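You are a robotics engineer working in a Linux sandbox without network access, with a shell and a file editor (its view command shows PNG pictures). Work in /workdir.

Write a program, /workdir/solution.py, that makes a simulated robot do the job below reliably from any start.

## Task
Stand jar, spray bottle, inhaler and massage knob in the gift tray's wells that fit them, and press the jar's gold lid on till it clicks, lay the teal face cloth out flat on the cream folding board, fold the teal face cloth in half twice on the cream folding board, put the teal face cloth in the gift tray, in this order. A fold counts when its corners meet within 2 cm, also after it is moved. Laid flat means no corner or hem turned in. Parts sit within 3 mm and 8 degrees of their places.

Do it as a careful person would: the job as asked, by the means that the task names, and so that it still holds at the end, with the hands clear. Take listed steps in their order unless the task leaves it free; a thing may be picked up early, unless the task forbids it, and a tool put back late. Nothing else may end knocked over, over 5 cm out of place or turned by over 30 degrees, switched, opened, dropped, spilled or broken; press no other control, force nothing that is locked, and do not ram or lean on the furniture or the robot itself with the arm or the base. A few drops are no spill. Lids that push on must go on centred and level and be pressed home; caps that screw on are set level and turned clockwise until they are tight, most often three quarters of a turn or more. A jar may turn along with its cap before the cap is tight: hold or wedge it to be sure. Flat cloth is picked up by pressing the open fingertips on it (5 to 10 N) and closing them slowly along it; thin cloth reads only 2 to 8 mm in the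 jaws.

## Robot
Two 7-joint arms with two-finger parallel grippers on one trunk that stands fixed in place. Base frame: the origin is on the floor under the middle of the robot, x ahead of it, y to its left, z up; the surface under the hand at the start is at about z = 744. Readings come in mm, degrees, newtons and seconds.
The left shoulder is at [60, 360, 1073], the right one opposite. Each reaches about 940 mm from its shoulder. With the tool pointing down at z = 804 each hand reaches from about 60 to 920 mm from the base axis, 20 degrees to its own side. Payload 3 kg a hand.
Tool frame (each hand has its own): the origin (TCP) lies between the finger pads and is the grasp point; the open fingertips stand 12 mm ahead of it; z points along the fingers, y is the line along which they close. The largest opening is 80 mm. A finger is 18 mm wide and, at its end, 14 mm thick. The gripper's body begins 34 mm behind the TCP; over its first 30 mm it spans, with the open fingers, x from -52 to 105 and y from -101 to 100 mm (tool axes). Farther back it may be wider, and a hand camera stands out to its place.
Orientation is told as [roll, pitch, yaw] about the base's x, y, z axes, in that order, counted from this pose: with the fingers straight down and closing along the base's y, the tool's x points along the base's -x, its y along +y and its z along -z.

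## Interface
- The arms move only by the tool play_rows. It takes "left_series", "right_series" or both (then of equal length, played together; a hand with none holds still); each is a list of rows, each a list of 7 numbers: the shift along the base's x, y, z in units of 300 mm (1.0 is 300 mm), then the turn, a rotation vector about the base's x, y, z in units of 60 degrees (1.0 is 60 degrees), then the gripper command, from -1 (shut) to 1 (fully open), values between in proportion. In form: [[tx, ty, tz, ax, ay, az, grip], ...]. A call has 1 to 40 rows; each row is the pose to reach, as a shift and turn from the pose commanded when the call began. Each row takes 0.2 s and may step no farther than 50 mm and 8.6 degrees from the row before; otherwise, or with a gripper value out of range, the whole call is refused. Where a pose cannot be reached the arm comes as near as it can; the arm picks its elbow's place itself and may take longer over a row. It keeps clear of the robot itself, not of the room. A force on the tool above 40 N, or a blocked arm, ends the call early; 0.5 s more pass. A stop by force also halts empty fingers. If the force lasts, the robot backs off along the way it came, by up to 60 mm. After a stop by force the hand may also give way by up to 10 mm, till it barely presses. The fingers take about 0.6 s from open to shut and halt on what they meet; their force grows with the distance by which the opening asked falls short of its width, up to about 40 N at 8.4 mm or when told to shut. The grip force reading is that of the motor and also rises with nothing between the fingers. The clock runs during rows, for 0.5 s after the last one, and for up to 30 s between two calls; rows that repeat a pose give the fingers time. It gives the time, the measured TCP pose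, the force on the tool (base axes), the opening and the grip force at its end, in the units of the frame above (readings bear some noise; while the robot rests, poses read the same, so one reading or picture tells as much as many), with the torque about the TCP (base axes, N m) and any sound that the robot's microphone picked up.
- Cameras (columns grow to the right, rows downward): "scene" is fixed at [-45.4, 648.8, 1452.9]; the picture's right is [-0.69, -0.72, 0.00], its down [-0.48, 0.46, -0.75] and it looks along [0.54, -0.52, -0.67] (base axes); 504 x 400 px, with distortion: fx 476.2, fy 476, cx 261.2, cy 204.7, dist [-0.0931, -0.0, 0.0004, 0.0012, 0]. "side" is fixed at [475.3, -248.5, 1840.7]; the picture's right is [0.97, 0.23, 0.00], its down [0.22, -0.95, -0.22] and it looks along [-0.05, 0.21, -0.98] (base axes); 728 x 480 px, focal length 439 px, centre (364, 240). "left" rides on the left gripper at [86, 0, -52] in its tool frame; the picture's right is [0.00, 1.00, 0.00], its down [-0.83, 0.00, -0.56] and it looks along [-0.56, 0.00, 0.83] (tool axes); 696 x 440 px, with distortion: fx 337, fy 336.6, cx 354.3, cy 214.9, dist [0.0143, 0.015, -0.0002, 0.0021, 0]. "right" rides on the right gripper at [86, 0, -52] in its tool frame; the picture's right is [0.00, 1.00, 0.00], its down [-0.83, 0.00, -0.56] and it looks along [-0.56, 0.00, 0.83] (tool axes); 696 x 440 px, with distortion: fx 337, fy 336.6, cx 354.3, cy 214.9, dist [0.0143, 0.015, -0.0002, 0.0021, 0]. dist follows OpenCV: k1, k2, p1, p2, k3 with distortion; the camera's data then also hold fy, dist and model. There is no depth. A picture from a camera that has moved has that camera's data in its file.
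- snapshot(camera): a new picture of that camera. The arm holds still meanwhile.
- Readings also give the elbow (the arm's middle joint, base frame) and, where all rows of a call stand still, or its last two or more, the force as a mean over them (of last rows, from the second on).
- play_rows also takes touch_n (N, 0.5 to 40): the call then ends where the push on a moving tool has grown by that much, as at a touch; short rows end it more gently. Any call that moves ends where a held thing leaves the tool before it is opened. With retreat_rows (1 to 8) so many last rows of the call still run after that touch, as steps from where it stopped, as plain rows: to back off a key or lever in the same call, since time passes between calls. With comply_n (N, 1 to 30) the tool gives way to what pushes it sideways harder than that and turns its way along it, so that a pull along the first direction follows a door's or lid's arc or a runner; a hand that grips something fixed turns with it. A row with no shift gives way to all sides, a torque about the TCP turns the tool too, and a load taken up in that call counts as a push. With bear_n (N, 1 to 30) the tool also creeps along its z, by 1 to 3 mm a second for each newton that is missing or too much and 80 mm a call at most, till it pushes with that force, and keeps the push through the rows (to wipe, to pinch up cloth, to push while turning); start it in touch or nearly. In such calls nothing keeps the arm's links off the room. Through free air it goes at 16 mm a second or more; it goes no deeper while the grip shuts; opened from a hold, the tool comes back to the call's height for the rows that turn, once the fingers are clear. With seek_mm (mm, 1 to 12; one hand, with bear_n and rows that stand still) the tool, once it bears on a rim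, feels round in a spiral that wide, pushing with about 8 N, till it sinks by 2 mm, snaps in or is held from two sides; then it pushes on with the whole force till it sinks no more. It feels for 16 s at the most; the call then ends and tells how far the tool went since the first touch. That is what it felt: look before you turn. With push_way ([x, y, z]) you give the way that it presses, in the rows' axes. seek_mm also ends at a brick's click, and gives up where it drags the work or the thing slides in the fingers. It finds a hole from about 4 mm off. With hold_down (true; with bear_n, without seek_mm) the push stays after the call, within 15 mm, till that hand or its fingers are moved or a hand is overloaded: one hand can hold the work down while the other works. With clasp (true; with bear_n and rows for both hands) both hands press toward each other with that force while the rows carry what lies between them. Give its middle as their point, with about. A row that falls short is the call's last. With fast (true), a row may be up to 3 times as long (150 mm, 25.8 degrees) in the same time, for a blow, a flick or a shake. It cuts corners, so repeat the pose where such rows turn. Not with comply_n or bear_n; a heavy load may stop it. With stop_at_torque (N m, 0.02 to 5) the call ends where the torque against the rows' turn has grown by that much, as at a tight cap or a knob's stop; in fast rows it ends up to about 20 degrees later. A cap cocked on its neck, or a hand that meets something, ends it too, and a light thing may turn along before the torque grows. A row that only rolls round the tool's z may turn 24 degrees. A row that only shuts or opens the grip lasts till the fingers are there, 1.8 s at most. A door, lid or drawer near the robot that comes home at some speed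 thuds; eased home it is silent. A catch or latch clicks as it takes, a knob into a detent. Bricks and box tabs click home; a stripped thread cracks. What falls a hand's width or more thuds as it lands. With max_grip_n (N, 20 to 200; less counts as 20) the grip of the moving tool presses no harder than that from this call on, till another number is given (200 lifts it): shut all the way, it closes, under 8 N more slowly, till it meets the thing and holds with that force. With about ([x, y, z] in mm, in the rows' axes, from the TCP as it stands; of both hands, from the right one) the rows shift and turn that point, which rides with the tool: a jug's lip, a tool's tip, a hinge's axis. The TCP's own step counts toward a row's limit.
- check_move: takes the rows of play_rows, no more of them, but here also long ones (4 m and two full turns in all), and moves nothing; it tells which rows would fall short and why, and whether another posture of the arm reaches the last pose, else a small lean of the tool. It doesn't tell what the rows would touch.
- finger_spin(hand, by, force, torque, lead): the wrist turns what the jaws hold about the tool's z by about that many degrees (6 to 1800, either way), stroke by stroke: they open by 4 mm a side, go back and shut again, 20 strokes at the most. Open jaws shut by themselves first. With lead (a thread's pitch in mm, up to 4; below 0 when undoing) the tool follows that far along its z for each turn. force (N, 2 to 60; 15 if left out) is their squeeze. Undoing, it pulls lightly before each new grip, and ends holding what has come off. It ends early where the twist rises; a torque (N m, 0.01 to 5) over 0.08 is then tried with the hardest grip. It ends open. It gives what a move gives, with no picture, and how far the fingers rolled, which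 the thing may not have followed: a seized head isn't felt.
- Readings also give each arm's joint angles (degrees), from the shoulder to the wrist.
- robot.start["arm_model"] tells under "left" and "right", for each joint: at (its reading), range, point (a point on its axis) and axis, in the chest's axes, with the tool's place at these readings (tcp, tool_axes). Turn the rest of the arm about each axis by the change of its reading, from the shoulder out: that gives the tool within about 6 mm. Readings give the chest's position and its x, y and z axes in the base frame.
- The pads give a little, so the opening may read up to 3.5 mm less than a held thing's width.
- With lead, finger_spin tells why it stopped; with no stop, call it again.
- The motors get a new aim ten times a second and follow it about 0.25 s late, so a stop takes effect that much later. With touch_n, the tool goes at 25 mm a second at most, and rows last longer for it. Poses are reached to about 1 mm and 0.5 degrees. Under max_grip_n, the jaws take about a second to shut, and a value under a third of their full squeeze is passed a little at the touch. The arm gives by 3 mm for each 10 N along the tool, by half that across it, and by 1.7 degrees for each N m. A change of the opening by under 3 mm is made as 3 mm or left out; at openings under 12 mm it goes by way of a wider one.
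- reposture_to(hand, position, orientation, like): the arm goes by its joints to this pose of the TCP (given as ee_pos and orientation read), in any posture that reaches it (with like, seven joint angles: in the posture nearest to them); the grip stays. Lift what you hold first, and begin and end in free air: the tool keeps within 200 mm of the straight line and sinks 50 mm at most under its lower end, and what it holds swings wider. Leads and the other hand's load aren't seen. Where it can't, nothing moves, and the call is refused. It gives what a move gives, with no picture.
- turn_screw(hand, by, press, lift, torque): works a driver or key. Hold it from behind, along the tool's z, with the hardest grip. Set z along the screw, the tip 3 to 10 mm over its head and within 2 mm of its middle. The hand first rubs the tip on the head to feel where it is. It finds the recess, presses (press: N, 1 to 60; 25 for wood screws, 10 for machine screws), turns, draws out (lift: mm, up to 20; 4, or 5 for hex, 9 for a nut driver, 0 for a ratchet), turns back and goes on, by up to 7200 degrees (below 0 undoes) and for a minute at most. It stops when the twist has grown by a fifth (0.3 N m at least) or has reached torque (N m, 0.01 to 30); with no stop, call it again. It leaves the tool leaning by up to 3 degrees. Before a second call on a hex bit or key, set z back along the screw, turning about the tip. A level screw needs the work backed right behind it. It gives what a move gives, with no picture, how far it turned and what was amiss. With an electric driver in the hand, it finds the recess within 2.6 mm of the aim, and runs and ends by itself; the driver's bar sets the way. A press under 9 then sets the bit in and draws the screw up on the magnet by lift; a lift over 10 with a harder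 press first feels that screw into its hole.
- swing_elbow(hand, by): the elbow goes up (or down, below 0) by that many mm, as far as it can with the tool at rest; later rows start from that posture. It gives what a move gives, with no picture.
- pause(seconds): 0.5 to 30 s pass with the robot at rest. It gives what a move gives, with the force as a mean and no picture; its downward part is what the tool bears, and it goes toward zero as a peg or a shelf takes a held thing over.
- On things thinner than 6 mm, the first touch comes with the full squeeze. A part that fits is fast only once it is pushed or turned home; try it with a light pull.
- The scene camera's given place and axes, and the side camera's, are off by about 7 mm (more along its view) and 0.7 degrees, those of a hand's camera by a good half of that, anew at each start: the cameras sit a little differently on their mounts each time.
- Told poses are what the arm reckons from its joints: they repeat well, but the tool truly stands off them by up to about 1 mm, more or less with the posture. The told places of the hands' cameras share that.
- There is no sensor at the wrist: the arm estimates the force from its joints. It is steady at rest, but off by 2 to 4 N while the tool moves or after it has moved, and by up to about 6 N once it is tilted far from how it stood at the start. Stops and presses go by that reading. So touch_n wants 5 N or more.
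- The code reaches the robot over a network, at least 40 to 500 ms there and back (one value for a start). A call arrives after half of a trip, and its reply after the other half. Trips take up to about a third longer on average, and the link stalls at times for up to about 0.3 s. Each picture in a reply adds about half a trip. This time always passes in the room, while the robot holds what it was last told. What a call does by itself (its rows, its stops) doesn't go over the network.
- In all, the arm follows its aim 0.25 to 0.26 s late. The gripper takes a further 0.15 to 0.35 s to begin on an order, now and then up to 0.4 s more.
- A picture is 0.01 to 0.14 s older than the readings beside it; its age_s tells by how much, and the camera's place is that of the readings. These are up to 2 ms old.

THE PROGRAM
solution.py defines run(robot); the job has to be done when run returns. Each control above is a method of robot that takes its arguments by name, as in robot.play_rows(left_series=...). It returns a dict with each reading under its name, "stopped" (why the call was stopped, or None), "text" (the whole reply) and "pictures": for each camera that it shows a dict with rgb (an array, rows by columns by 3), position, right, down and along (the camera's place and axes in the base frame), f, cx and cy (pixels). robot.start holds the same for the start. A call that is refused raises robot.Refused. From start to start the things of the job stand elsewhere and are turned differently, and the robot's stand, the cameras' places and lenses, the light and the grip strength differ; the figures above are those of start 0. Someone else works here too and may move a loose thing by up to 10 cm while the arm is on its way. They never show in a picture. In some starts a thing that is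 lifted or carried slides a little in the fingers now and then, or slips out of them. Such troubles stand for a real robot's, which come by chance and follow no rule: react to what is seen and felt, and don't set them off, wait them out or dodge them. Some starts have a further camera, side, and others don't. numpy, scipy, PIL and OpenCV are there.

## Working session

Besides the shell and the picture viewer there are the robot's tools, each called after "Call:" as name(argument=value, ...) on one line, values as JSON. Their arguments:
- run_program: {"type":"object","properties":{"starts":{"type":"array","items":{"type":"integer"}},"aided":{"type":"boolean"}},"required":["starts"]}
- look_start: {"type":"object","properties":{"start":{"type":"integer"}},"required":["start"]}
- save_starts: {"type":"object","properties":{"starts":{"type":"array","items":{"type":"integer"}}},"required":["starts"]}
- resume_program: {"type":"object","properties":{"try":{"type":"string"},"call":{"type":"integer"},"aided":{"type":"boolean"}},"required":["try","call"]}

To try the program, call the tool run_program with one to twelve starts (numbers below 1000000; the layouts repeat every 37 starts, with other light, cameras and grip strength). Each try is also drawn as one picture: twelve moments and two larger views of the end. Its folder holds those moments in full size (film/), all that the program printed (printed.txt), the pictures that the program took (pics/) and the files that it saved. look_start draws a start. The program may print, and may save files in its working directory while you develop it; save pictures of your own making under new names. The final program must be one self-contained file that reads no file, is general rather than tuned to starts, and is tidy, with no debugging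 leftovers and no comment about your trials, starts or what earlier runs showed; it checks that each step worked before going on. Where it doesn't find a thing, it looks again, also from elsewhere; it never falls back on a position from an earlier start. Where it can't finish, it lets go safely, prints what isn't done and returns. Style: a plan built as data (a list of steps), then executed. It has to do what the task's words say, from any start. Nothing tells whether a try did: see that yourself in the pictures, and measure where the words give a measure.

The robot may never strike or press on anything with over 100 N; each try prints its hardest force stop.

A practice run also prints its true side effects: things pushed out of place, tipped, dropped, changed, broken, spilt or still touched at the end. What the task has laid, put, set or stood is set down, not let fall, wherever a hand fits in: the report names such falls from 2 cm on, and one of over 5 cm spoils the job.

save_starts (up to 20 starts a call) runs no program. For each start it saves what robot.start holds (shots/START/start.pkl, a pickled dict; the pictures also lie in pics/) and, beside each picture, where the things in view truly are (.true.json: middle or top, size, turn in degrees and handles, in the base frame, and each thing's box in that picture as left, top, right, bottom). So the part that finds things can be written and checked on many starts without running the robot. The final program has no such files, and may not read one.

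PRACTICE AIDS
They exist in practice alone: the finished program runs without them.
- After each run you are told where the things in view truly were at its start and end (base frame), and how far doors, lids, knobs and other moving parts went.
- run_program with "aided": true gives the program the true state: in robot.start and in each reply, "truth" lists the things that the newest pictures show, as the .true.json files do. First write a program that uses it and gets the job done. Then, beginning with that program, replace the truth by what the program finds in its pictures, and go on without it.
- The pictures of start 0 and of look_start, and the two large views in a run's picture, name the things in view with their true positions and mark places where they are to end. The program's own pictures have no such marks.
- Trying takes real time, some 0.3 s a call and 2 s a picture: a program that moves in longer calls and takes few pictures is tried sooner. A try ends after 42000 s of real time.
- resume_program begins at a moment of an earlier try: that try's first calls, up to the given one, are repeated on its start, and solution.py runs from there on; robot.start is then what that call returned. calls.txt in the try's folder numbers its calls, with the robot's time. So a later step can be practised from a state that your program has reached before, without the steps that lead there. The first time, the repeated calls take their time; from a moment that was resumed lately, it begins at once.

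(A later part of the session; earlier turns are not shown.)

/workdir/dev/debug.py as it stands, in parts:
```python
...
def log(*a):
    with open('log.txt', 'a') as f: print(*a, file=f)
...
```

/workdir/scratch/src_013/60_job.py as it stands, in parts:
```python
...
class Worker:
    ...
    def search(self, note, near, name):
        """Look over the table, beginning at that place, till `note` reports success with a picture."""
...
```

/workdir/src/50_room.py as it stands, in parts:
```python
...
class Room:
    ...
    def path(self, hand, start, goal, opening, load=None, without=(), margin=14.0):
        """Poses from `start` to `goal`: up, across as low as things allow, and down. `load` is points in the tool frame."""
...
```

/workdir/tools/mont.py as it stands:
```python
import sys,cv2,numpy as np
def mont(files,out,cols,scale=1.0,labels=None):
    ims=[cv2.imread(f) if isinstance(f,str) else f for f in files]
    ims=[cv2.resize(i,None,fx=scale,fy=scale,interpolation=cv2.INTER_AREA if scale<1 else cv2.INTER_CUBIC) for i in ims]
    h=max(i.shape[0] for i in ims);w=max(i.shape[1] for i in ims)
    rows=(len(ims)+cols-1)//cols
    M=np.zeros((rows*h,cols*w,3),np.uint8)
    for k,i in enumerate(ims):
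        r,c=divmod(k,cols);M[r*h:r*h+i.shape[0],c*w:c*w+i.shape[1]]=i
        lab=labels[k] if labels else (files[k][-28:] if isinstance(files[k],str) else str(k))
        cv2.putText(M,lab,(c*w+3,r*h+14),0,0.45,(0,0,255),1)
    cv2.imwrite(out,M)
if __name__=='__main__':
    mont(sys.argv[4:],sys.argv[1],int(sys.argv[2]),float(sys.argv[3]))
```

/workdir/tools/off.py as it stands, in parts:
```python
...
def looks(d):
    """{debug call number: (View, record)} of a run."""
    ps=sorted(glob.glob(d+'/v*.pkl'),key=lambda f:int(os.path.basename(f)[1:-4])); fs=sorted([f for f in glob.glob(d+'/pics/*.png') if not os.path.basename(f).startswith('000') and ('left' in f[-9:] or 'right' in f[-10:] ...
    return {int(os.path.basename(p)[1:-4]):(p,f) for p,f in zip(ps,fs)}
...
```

View /workdir/scratch/m.png

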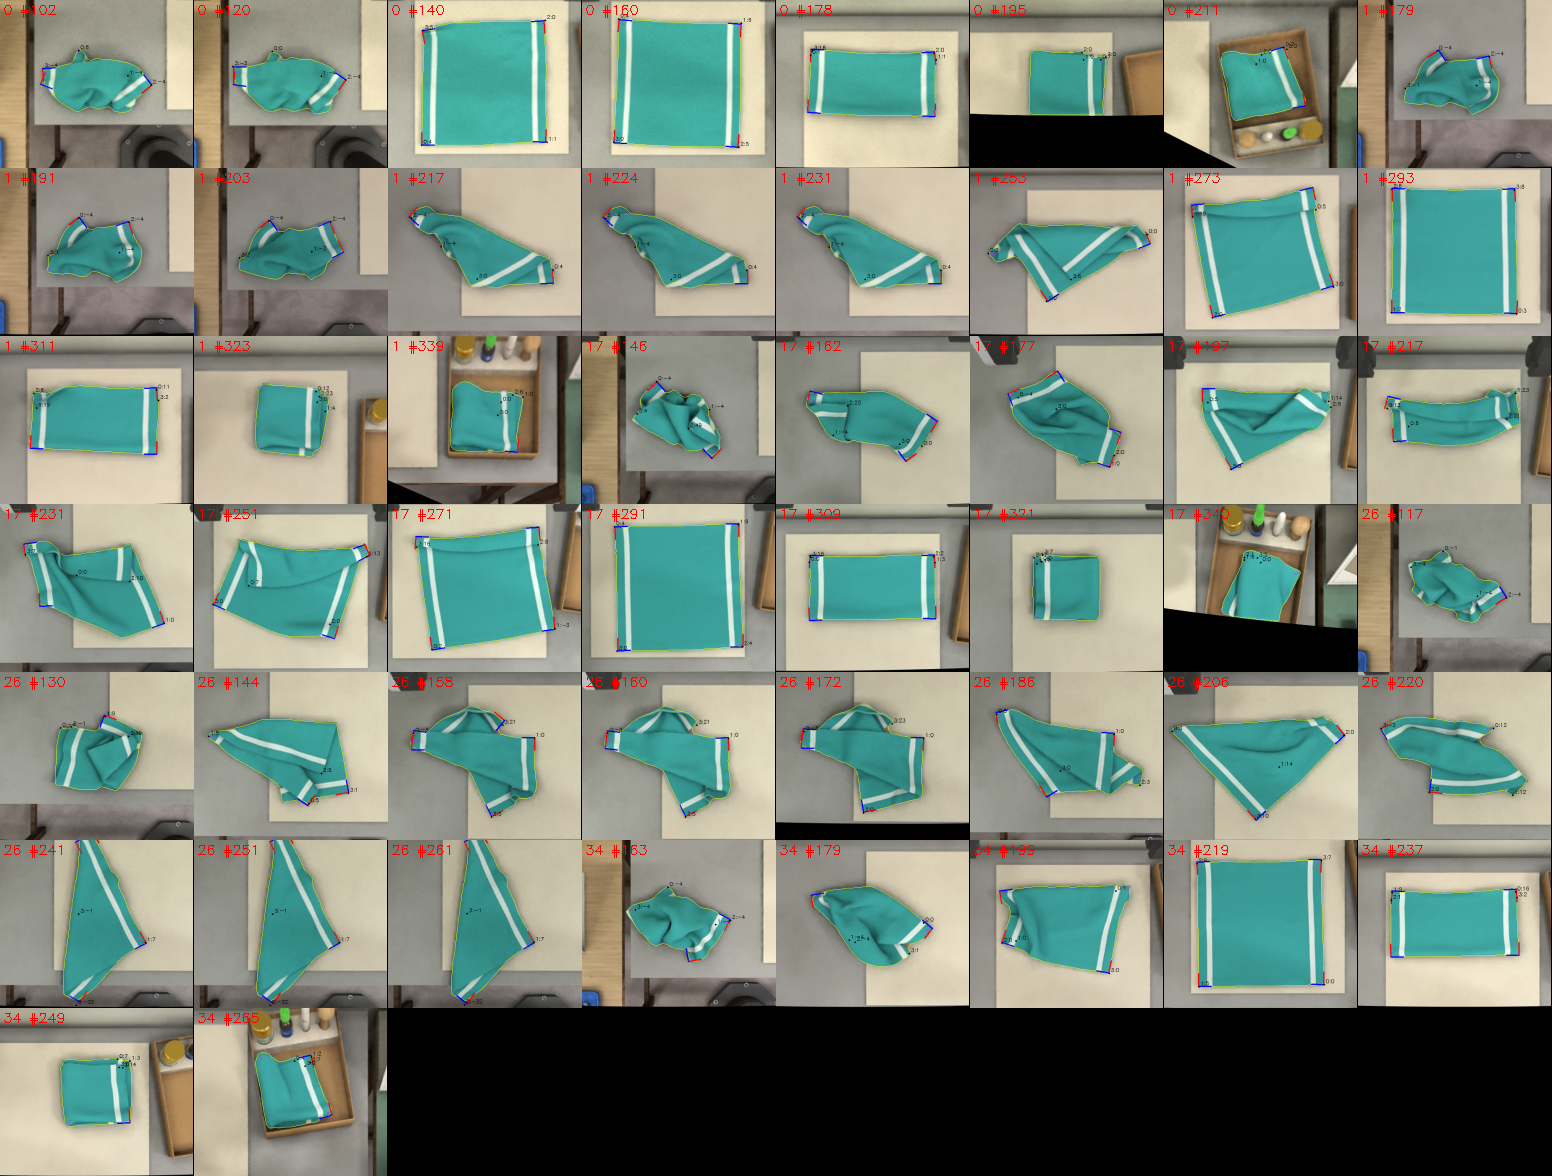

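```bash
cd /workdir; cat > tools/folds.py <<'E'
import sys,re,ast,itertools,numpy as np
for d in sys.argv[1:]:
    print('==',d); on=False; last=None
    for l in open(f'/workdir/runs/{d}/log.txt'):
        m=re.match(r'#(\d+) look (\w+) (\(.*\))',l)
        if l.startswith('> lay_flat'): on=False
        if l.startswith(('> fold','> stow','> mend','> nudge')):
            if not on and last: print(last)
            on=True; print(l.strip())
        if m:
            c,op,top=ast.literal_eval(m.group(3)); c=np.array(c)
            ds=sorted(round(np.linalg.norm(a-b)) for a,b in itertools.combinations(c,2))
            s=f"  #{m.group(1)} "+' '.join(f'({a[0]:.0f},{a[1]:.0f},{a[2]-747:.0f})' for a in c)+f' open {op} top {top-747:.0f} d {ds[:2] if ds[2]>100 else ds}'
            if on and (last is None or s.split(' ',3)[3]!=last.split(' ',3)[3]): print(s)
            last=s
        elif on and l.startswith('#') and ("bear_n" in l or re.search(r'\] 1  ',l) and ' w40' in l or 'stopped' in l and 'touch_n' not in l) :
            print('     ',re.sub(r' F\[[^]]*\]|\{.*\}| \+\d+s','',l.strip())[:150])
        elif on and l.startswith(('meas','gap')): print('   ',l.strip())
E
python3 tools/folds.py 014_start{0,1,17,34}
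```

```text
== 014_start0
  #160 (661,191,4) (651,-101,6) (356,-95,5) (368,203,0) open 1.0 top 7 d [292, 293]
> fold_once
      #168 [308.1] 6  L [383.1, 187.5, 761.2] [4.2, 0.1, -92.1] w6.8 g10.1 R [372.4, -79.5, 759.7] [-4.3, 0.0, 88.7] w6.5 g5.1
  #170 (649,193,3) (638,-105,7) (618,-99,24) (628,190,17) open 0.47 top 30 d [25, 27]
  #171 (649,193,3) (638,-105,7) (618,-99,24) (628,190,17) open 0.47 top 31 d [25, 27]
      #172 [313.0] 1  L [629.7, 177.2, 772.2] [-0.4, 0.2, -92.5] w40.5 g0.0 R [619.4, -86.0, 771.4] [0.1, 0.0, 88.8] w40.5 g0.1
      #174 [315.4] 1  R [619.3, -86.5, 875.2] [0.2, 0.0, 88.7] w40.5 g0.1
  #178 (650,193,1) (639,-106,1) (655,-101,0) (660,189,16) open 0.51 top 16 d [17, 18]
> fold_again
      #183 [340.9] 6  L [587.2, 177.9, 762.7] [-4.1, 0.0, -1.4] w8.0 g11.4
  #186 (628,-43,60) (641,-90,0) (656,-86,0) (650,-55,80) open 0.21 top 88 d [16, 32, 77, 79, 86, 88]
  #192 (641,-131,7) (641,-90,0) (658,-86,0) (647,-143,0) open 0.3 top 27 d [15, 17, 42, 49, 53, 58]
> stow
      #201 [370.1] 6  R [586.4, 14.0, 768.4] [-4.2, -0.1, -1.2] w12.0 g39.5
  #205 (636,-319,7) (594,-256,-1) (613,-270,0) (631,-329,0) open 0.23 top 57 d [13, 24, 55, 62, 76, 82]
  #211 (639,-337,7) (600,-271,0) (622,-284,0) (635,-344,0) open 0.28 top 52 d [11, 26, 56, 61, 77, 81]
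== 014_start1
  #293 (561,-103,3) (564,195,2) (858,194,6) (856,-98,8) open 0.99 top 8 d [292, 294]
> fold_once
      #301 [596.9] 6  L [583.4, 179.3, 760.0] [4.0, 0.1, -90.4] w10.7 g22.3 R [578.9, -90.0, 759.0] [-4.3, -0.1, 91.1] w6.8 g3.5
  #303 (829,-96,15) (826,194,10) (851,194,7) (843,-103,8) open 0.47 top 28 d [17, 25]
  #304 (828,-96,15) (826,194,10) (851,194,7) (843,-103,8) open 0.47 top 28 d [18, 25]
      #305 [602.8] 1  L [828.5, 179.5, 771.1] [7.8, -1.9, -90.0] w39.9 g0.0 R [828.0, -86.3, 771.4] [-14.9, -4.8, 91.8] w40.0 g0.0
      #307 [605.5] 1  R [827.7, -86.3, 871.1] [-14.9, -4.8, 91.8] w40.4 g0.0
  #311 (854,-100,11) (811,185,19) (846,192,6) (829,-105,2) open 0.5 top 28 d [27, 38]
> fold_again
      #316 [627.8] 6  L [788.6, 177.3, 763.0] [-4.2, 0.0, -1.4] w8.3 g22.7
  #318 (855,-97,12) (796,-80,50) (816,-49,46) (831,-101,2) open 0.25 top 59 d [26, 37, 63, 70, 71, 72]
      #319 [633.2] 1  L [778.5, -73.8, 778.0] [-10.9, -19.0, 0.1] w40.2 g0.1
  #323 (855,-85,12) (808,-107,4) (843,-93,23) (830,-88,0) open 0.28 top 31 d [18, 27, 28, 29, 42, 53]
> stow
      #329 [657.4] 6  R [795.6, 34.0, 768.2] [-4.6, -22.1, -4.5] w12.7 g23.2
  #333 (692,-300,0) (706,-350,0) (711,-325,6) (662,-291,0) open 0.22 top 60 d [26, 31, 32, 52, 60, 74]
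  #339 (691,-313,0) (703,-365,0) (708,-341,6) (660,-305,0) open 0.28 top 32 d [25, 32, 33, 53, 60, 74]
== 014_start17
  #291 (749,401,4) (754,106,9) (464,97,4) (453,395,0) open 1.0 top 9 d [290, 295]
> fold_once
      #299 [620.8] 6  L [470.1, 378.7, 759.4] [4.2, -0.1, -88.6] w8.1 g9.0 R [481.9, 111.2, 758.7] [-4.3, -0.4, 92.0] w7.9 g5.4
  #301 (736,403,3) (749,105,9) (723,108,16) (717,399,16) open 0.48 top 29 d [23, 27]
  #309 (738,402,0) (737,103,3) (751,106,2) (750,399,16) open 0.51 top 16 d [14, 20]
> fold_again
      #314 [649.5] 6  L [680.6, 118.4, 762.1] [3.9, -0.3, 0.8] w10.3 g22.7
  #316 (740,390,0) (716,360,48) (746,370,42) (755,387,11) open 0.24 top 59 d [19, 32, 36, 47, 60, 61]
  #321 (740,390,0) (735,401,17) (749,408,17) (756,387,7) open 0.27 top 40 d [16, 18, 21, 24, 26, 27]
> stow
      #326 [671.7] 6  L [678.5, 275.2, 766.5] [4.0, -0.4, -1.1] w14.3 g21.3
  #331 (695,-59,33) (704,-16,49) (708,-17,34) (703,-36,40) open 0.11 top 170 d [16, 21, 22, 25, 44, 47]
  #337 (700,-67,0) (706,-28,6) (712,-28,1) (711,-59,5) open 0.23 top 48 d [8, 14, 31, 31, 40, 41]
== 014_start34
  #219 (460,-109,0) (455,189,5) (748,194,9) (755,-102,7) open 1.0 top 9 d [293, 295]
> fold_once
      #227 [465.9] 6  L [471.5, 175.0, 759.5] [4.1, -0.2, -89.1] w7.3 g9.1 R [475.5, -92.9, 760.4] [-4.1, -0.2, 91.3] w7.3 g8.2
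  #229 (726,-103,14) (719,190,17) (738,195,6) (743,-104,6) open 0.48 top 26 d [19, 23]
  #230 (726,-103,14) (719,190,17) (738,195,6) (743,-104,6) open 0.48 top 27 d [19, 23]
  #237 (759,-101,16) (757,193,9) (739,195,1) (745,-104,2) open 0.52 top 16 d [20, 20]
> fold_again
      #242 [499.4] 6  L [683.5, 176.7, 763.4] [-4.2, -0.3, 1.1] w7.3 g32.6
  #244 (764,-91,10) (755,-80,50) (711,-57,45) (746,-93,1) open 0.24 top 57 d [20, 42, 50, 51, 67, 72]
  #249 (766,-84,7) (762,-113,3) (746,-96,14) (747,-87,0) open 0.28 top 32 d [17, 20, 24, 26, 30, 30]
> stow
      #255 [529.5] 6  R [687.1, 24.4, 766.8] [-4.2, 0.2, 3.1] w10.9 g37.3
  #259 (717,-272,3) (727,-311,1) (711,-309,7) (705,-297,0) open 0.22 top 51 d [15, 17, 26, 28, 38, 40]
  #265 (717,-272,4) (727,-312,2) (713,-310,7) (705,-297,0) open 0.25 top 51 d [15, 17, 27, 28, 38, 41]
```

```bash
cd /workdir; awk '/^#183 /,/^#195 /' runs/014_start0/log.txt | sed 's/(\[[^)]*)//; s/; the commanded.*//' | cut -c1-170; python3 - <<'E'
import sys; sys.path.insert(0,'/workdir/tools')
from off import *
ims=[];labs=[]
for d,ns in (('014_start0',(170,171,186,205)),('014_start1',(303,304,318,333)),('014_start34',(229,244,251,259))):
    L=looks('/workdir/runs/'+d)
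    for n in ns:
        n=min(L,key=lambda k:abs(k-n)); ims.append(cv2.imread(L[n][1])); labs.append(f'{d[9:]} {n}')
mont(ims,'scratch/m.png',4,0.56,labs)
E
```

```text
#183 [340.9 +74s] 6 {'bear_n': 6} L [587.2, 177.9, 762.7] [-4.1, 0.0, -1.4] w8.0 g11.4 F[-0.8, 1.4, 6.1] 
< pinch True
#184 [344.2 +38s] 15  L [580.2, -68.2, 790.3] [0.0, -0.1, -1.6] w8.0 g11.7 F[1.1, 1.4, 0.6] 
#185 [345.4 +13s] 8  L [580.6, -68.6, 827.3] [-0.4, 0.0, -1.1] w8.0 g11.7 F[-0.6, -0.1, -0.9] 
#186 look left 
> release ['left'] 40.00
#187 [346.9 +15s] 1  L [580.6, -68.6, 827.2] [0.0, -0.4, -1.1] w39.9 g0.2 F[-0.1, 0.0, 0.2] 
#188 [348.4 +5s] 5  L [581.0, -68.1, 917.8] [0.0, -0.4, -1.1] w39.9 g0.1 F[1.1, 0.9, 0.7] 
< release None
< handle False
> see_cloth [582.1 -22.1]
#189 [349.4 +3s] 5  L [581.2, -67.3, 948.4] [0.0, -0.4, -1.1] w39.9 g0.0 F[1.4, -0.5, -2.1] 
#190 [350.9 +4s] 8  L [583.6, -64.9, 969.9] [-0.3, 0.6, -0.7] w80.0 g0.1 F[0.6, -0.8, -1.8] 
#191 [351.8 +2s] 7  L [584.2, -64.0, 989.7] [-0.3, 0.6, -0.7] w80.0 g0.0 F[-0.9, 0.3, 0.1] 
#192 look left 
#193 [352.9 +3s] 6  L [585.1, -62.4, 1008.9] [-0.6, 0.2, -0.2] w80.0 g0.0 F[-0.2, 0.3, 0.4] 
#194 [353.7 +2s] 5  L [586.5, -61.1, 1021.7] [-0.6, 0.2, -0.2] w80.0 g0.0 F[0.0, -1.1, -0.8] 
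#195 look left 
```

View /workdir/scratch/m.png

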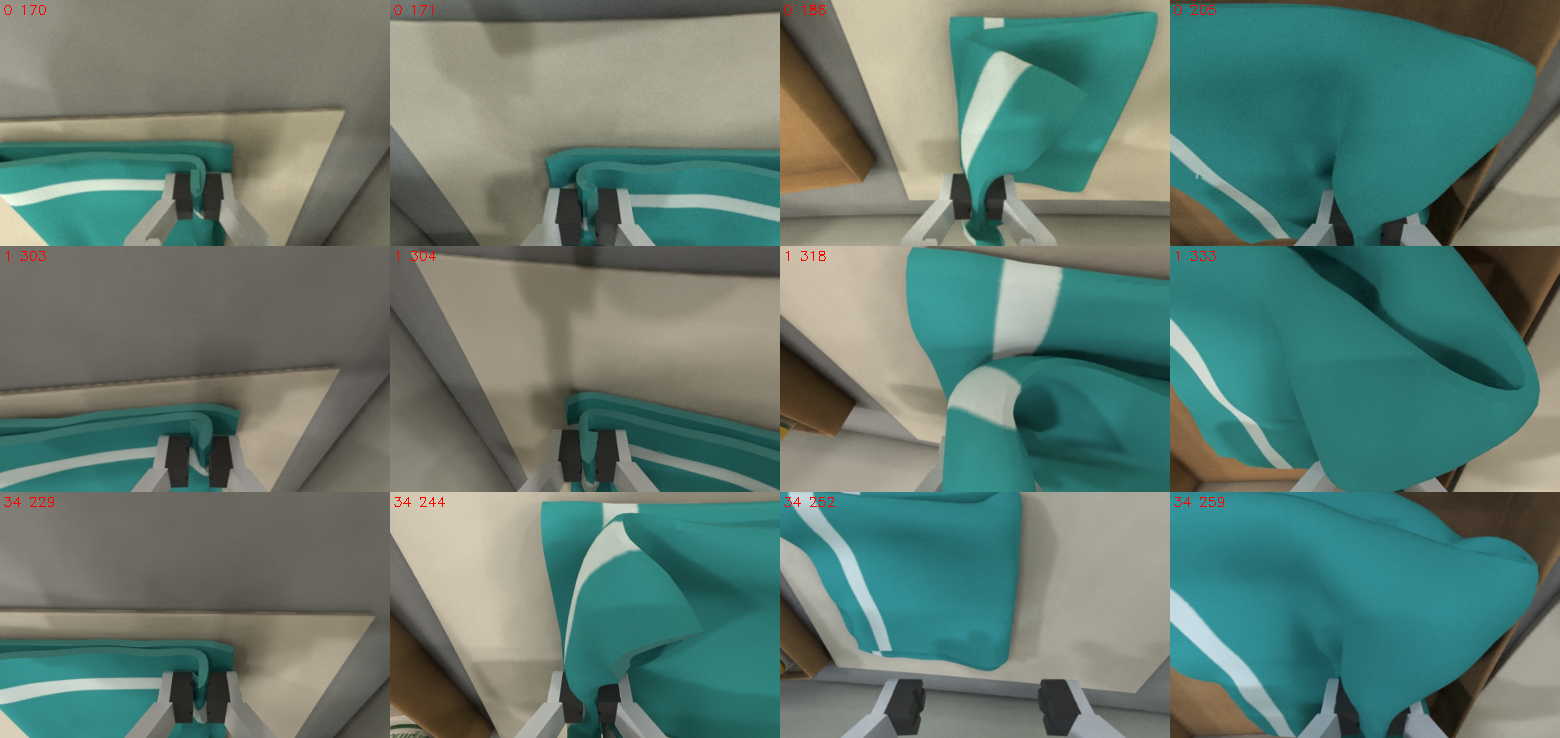

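```bash
cd /workdir; wc -l src/*; cat src/70_fold.py
```

```text
  141 src/10_head.py
  282 src/20_view.py
  213 src/30_things.py
  128 src/35_cloth.py
  147 src/40_arms.py
  201 src/50_room.py
  159 src/60_job.py
  240 src/65_rigid.py
  254 src/70_fold.py
   32 src/90_run.py
 1797 total


# ---------------------------------------------------------------- spreading, folding and stowing the cloth

ROUNDS = 12
LEAD = 30.0             # let go, a pinched edge comes to lie this far beyond the TCP
WIDE_BITE = 56.0

Handling = namedtuple("Handling", "cost pinches bite paths")     # each path begins with the pose of its pinch


class Folder(Packer):
    """Handles the cloth: each move is planned from a fresh picture, and judged by the next."""

    def __init__(self, robot):
        super().__init__(robot)
        self.cloth = None
        self.misses = []

    def see_cloth(self, near=None):
        """Look straight down on the whole cloth."""
        room = self.room
        if near is None:
            near = np.mean([block[:2] for block in room.cloth], 0) if room.cloth else room.board
        for _ in range(3):
            cloth = self.note_cloth(self.view_of(at_height(near, BOARD_Z), 450)) \
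                or self.search(self.note_cloth, near - room.board, "face cloth")
            aside, near = dist(cloth.middle, near), cloth.middle
            if aside < (90 if cloth.whole else 10):
                break
        self.cloth = cloth
        return cloth

    def handling(self, pinches, ways, bite=CLOTH_BITE):
        """The best way for hands to make these pinches and pass these (point, turn about the vertical)."""
        options = {hand: [] for hand in pinches}
        for hand, pinch in pinches.items():
            missed = sum(60 for place in self.misses if dist(place, pinch.edge) < 20)
            for yaw, (cost, pose) in {yaw: (cost, pose) for cost, yaw, pose in self.room.pinching(hand, pinch, bite)[::-1]}.items():
                if all(abs(yaw + change) < 172 for _, change in ways[hand]):
                    costs, poses = zip(*(self.room.reaching(hand, point, yaw + change) for point, change in ways[hand]))
                    options[hand].append((cost + missed + max(costs), [pose, *poses]))
        found = [Handling(math.inf, pinches, bite, None)]
        for choice in itertools.product(*options.values()):
            paths = {hand: path for hand, (_, path) in zip(options, choice)}
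            gap = min(hands_apart(dict(zip(paths, poses)), bite) for poses in zip(*paths.values())) if len(paths) > 1 else 99
            if gap > 18:
                found.append(Handling(sum(map(first, choice)) + max(45 - gap, 0), pinches, bite, paths))
        return min(found, key=first)

    def pinch(self, plan):
        """Take hold of the cloth. Returns whether all hands of the plan have it."""
        arms, poses = self.arms, {}
        if len(plan.paths) == 1:
            self.park(OTHER[next(iter(plan.paths))])
        for hand, (edge, inward) in plan.pinches.items():
            stop = self.follow(hand, shifted(plan.paths[hand][0], 90 * UP), plan.bite)
            close = sight_cloth(arms.look(hand), edge - 70, edge + 70)
            error = close.pinch_near(edge).edge - edge if close else None
            log('pinch error', error) #DBG
            if stop or error is None or np.linalg.norm(error) > 14:
                self.misses.append(edge)
                return False
            poses[hand] = shifted(plan.paths[hand][0], at_height(inward * (error @ inward), 0))
        arms.move({hand: [shifted(pose, 22 * UP)] for hand, pose in poses.items()})
        for hand, pose in poses.items():
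            arms.go(hand, shifted(pose, -6 * UP), touch_n=5)
        shares = (1, 1, 1, 0.7, 0.4, 0)
        arms.play({hand: [(arms.pose(hand), plan.bite * share) for share in shares] for hand in poses}, bear_n=6)
        missed = [plan.pinches[hand].edge for hand in poses if arms.width(hand) < 2]
        if missed:
            self.misses += missed
            arms.move({hand: [shifted(arms.pose(hand), 10 * UP)] for hand in poses})
            self.release(poses, plan.bite)
        return not missed

    def release(self, hands, opening):
        arms = self.arms
        arms.play({hand: [(arms.pose(hand), opening)] for hand in hands})
        arms.move({hand: [shifted(arms.pose(hand), 90 * UP)] for hand in hands}, step=30.0)

    def handle(self, plan, halt=None, step=30.0):
        """Pinch, carry and let go as planned, resting at the pose `halt`. Returns whether all went through."""
        arms = self.arms
        if plan.cost == math.inf:
            raise Trouble("the hands find no way to take the face cloth")
        if not self.pinch(plan):
            return False
        stop = None
        if halt:
            stop = arms.move({hand: path[1:halt + 1] for hand, path in plan.paths.items()}, step=step)
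            if not stop:
                arms.play({hand: [(path[halt], 0.0)] * 5 for hand, path in plan.paths.items()})
        if not stop:
            stop = arms.move({hand: path[(halt or 0) + 1:] for hand, path in plan.paths.items()}, step=step)
        if stop and any(arms.width(hand) > 2 for hand in plan.paths):
            arms.move({hand: [shifted(arms.pose(hand), 30 * UP), shifted(path[-1], 70 * UP), shifted(path[-1], 15 * UP)]
                       for hand, path in plan.paths.items()}, step=step)
        self.release(plan.paths, plan.bite)
        self.misses.clear()
        return not stop

    # Spreading. Hung from any point, the cloth trails a corner; hung from a corner, the opposite one; hung from a
    # corner and from a point beside the opposite one, two neighbouring corners; and hung from these it is flat.

    def flat_middle(self):
        return self.room.board + (-22, np.clip((130 - self.room.board[1]) / 5, -22, 22))

    def lay_flat(self):
        moves = ((self.sheet_plans, self.flat_middle()), (self.triangle_plans, self.room.board + (-60, 30)),
                 (self.trail_plans, self.room.board + (-50, 90)))
        near, history = None, []
        for _ in range(ROUNDS):
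            cloth = self.see_cloth(near)
            tips = cloth.square()
            if tips is not None and (np.abs(tips - self.room.board) < BOARD_HALF).all() and self.first_fold(tips).cost < math.inf:
                return True
            for plans, place in moves:
                plan = None if history[-3:] == [plans] * 3 else min(plans(cloth), key=first, default=None)
                if plan and plan.cost < 650:
                    history.append(plans)
                    near = place if self.handle(plan, halt=3) else None
                    break
            else:
                history.clear()
        raise Trouble("the face cloth did not come to lie flat")

    def drape(self, pinches, span, depth, end):
        """Lift the cloth with both hands `span` apart, and draw it from the table's near edge up to `end`."""
        line = pinches["left"].edge - pinches["right"].edge
        change, start = wrap(90 - heading(line)), self.room.low[0] - 10
        middle = (pinches["left"].edge + pinches["right"].edge) / 2
        ways = {}
        for hand, (edge, inward) in pinches.items():
            y = end[1] + SIDE[hand] * span / 2
            halfway = (middle + (start, end[1])) / 2 + SIDE[hand] * np.linalg.norm(line) / 2 * direction(90 - change / 2)
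            ways[hand] = [(at_height(edge + 15 * inward, BOARD_Z + 80), 0), (at_height(halfway, BOARD_Z + 0.8 * depth), change / 2)]
            ways[hand] += [(np.array([x, y, BOARD_Z + height]), change) for x, height in (
                (start, depth + 30), (start + 100, depth - 35), (max(end[0] - 90, start + 150), 85), (end[0], 26))]
        return self.handling(pinches, ways)

    def sheet_plans(self, cloth):
        """Take a corner, and the one at the other end of its hem."""
        for corner, hem in itertools.product(cloth.corners, (0, 1)):
            along, inward = corner.hems[hem], corner.hems[1 - hem]
            ends = [(50 * (other_hem != hem) + 50 * (other.hems[1 - other_hem] @ inward < 0.3), other.tip, other.pinch(other_hem))
                    for other in cloth.corners for other_hem in (0, 1) if -other.hems[other_hem] @ unit(other.tip - corner.tip) > 0.8]
            ends += [(120, bulge.edge, bulge) for bulge in cloth.bulges()[:3] if unit(bulge.edge - corner.tip) @ along > 0.96]
            for doubt, tip, pinch in ends:
                length, line = dist(tip, corner.tip), unit(tip - corner.tip)
                doubt += CLOTH_SIDE - length + 2 * max(55 - cloth.hem_run(corner, 1 - hem), 0)
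                if line @ along > 0.8 and 0.72 < length / CLOTH_SIDE < 1.04 and abs(line[1]) > 0.35 and doubt < 220:
                    pinches = dict(zip(HANDS, sorted((corner.pinch(hem), pinch), key=lambda p: -p.edge[1])))
                    plan = self.drape(pinches, CLOTH_SIDE - 2 * CORNER_INSET - 10, CLOTH_SIDE - 20,
                                      self.flat_middle() + (CLOTH_SIDE / 2 - LEAD, 0))
                    yield plan._replace(cost=plan.cost + doubt)

    def triangle_plans(self, cloth):
        """Take one end of a long-drawn cloth, and its edge beside the other end."""
        left, right = sorted(cloth.ends(), key=lambda pinch: -pinch.edge[1])
        if dist(left.edge, right.edge) < 1.12 * CLOTH_SIDE or unit(left.edge - right.edge)[1] < 0.35:
            return
        for hand, end, other in (("right", right, left), ("left", left, right)):
            places = [(200, end.edge + 80 * spin(angle) @ unit(other.edge - end.edge)) for angle in (-40, 40)]
            for corner, hem in itertools.product(cloth.corners, (0, 1)):
                run = min(cloth.hem_run(corner, hem) - 15, 100)
                if dist(corner.tip, end.edge) < 45 and run >= 45:
                    places.append((2 * (100 - run), corner.tip + run * corner.hems[hem]))
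            for doubt, place in places:
                beside = cloth.pinch_near(place)
                span = max(dist(other.edge, beside.edge) - 25, CLOTH_SIDE)
                plan = self.drape({hand: beside, OTHER[hand]: other}, span, 250, self.room.board + (60, span / 2 - 90))
                yield plan._replace(cost=plan.cost + doubt + 50 * (hand == "left"))

    def trail_plans(self, cloth):
        """Take a corner, or failing that a bulge, and draw the cloth out from the board's near right to its far left."""
        start, way = self.room.board + (-165, -125), direction(62)
        holds = [(0, Pinch(corner.tip + 4 * corner.hems.sum(0), unit(corner.hems.sum(0)))) for corner in cloth.corners]
        holds += [(100 + 15 * rank, pinch) for rank, pinch in enumerate(cloth.bulges()[:5])]
        for (penalty, pinch), hand in itertools.product(holds, HANDS):
            for extra, change in ((0, wrap(heading(-way) - heading(pinch.inward))), (30, wrap(heading(way) - heading(pinch.inward), 180))):
                ways = [(at_height(pinch.edge + 20 * pinch.inward, BOARD_Z + 90), 0),
                        (at_height(0.7 * pinch.edge + 0.3 * start, BOARD_Z + 390), change / 2)]
                ways += [(at_height(start + along * way, BOARD_Z + height), change)
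                         for along, height in ((0, 430), (130, 375), (280, 270), (400, 130), (460, 34))]
                plan = self.handling({hand: pinch}, {hand: ways})
                yield plan._replace(cost=plan.cost + penalty + extra)
            if plan.cost < 40 and hand == HANDS[0]:
                return

    # Folding and stowing.

    def turn_over(self, pinches, targets, height):
        """Bring pinched edges over onto their targets, letting go at that height."""
        ways = {}
        for hand, (edge, inward) in pinches.items():
            start, end = edge + 16 * inward, targets[hand] - LEAD * unit(targets[hand] - edge)
            ways[hand] = [(at_height(start + share * (end - start), BOARD_Z + up), 0)
                          for share, up in ((0.1, 65), (0.35, 105), (0.65, 105), (0.92, height + 30), (1, height))]
        return ways

    def first_fold(self, tips):
        """Both hands bring the near corners onto the far ones."""
        pinches, targets = {}, {}
        for hand, (near, far, other) in zip(HANDS, (tips[[3, 2, 0]], tips[[0, 1, 3]])):
            inset = CORNER_INSET * unit(other - near)
            pinches[hand], targets[hand] = Pinch(near + inset, unit(far - near)), far + inset
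        return self.handling(pinches, self.turn_over(pinches, targets, 30))

    def second_folds(self, box):
        """One hand brings a short edge onto the other."""
        ends = (box[:2].mean(0), box[2:].mean(0))
        for hand, (edge, target) in itertools.product(HANDS, (ends, ends[::-1])):
            pinches = {hand: Pinch(edge, unit(target - edge))}
            plan = self.handling(pinches, self.turn_over(pinches, {hand: target}, 38))
            yield plan._replace(cost=plan.cost + self.stowing(Pinch((edge + target) / 2, pinches[hand].inward)).cost)

    def stowing(self, spine):
        """One hand takes the folded cloth by its spine and draws it into the compartment."""
        tray, plans = self.room.tray, []
        middle = tray.point(COMPARTMENT)
        for hand, side in itertools.product(HANDS, range(0, 360, 90)):
            inward = direction(tray.yaw + side)
            change = wrap(heading(inward) - heading(spine.inward))
            ways = [(at_height(spine.edge + 30 * spine.inward, BOARD_Z + 90), 0),
                    (at_height(spine.edge + 60 * spine.inward, BOARD_Z + 225), 0)]
            ways += [(at_height(middle + along * inward, TRAY_FLOOR_Z + height), change)
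                     for along, height in ((45, 225), (45, 160), (5, 120), (-40, 70), (-52, 34))]
            plan = self.handling({hand: spine}, {hand: ways}, WIDE_BITE)
            plans.append(plan._replace(cost=plan.cost + 0.2 * abs(change)))
        return min(plans, key=first)

    def fold_once(self):
        tips = self.cloth.square()
        self.handle(self.first_fold(tips), step=24.0)
        box = self.see_cloth(tips[1:3].mean(0) - (70, 0)).box((1, 0))
        log('box', box, dist(box[0], box[1]), dist(box[1], box[2]), self.cloth.area) #DBG
        return abs(dist(box[0], box[1]) - CLOTH_SIDE / 2) < 25 and dist(box[1], box[2]) < CLOTH_SIDE + 20

    def fold_again(self):
        plan = min(self.second_folds(self.cloth.box((1, 0))), key=first)
        (edge, self.free_side), = plan.pinches.values()
        self.handle(plan, step=24.0)
        box = self.see_cloth(edge + 0.75 * CLOTH_SIDE * self.free_side).box(self.free_side)
        log('box', box, dist(box[0], box[1]), dist(box[1], box[2]), self.cloth.area) #DBG
        return max(dist(box[0], box[1]), dist(box[1], box[2])) < CLOTH_SIDE / 2 + 35

    def stow(self):
        box = self.cloth.box(self.free_side)
        spine = self.cloth.pinch_near(box[[0, 3]].mean(0))._replace(inward=unit(box[1] - box[0]))
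        self.handle(self.stowing(spine), halt=4, step=24.0)
        box = self.see_cloth(self.room.tray.point(COMPARTMENT)).box((1, 0))
        log('box', self.room.tray.local(box) - COMPARTMENT, dist(box[0], box[1]), dist(box[1], box[2]), self.cloth.area) #DBG
        return True
```

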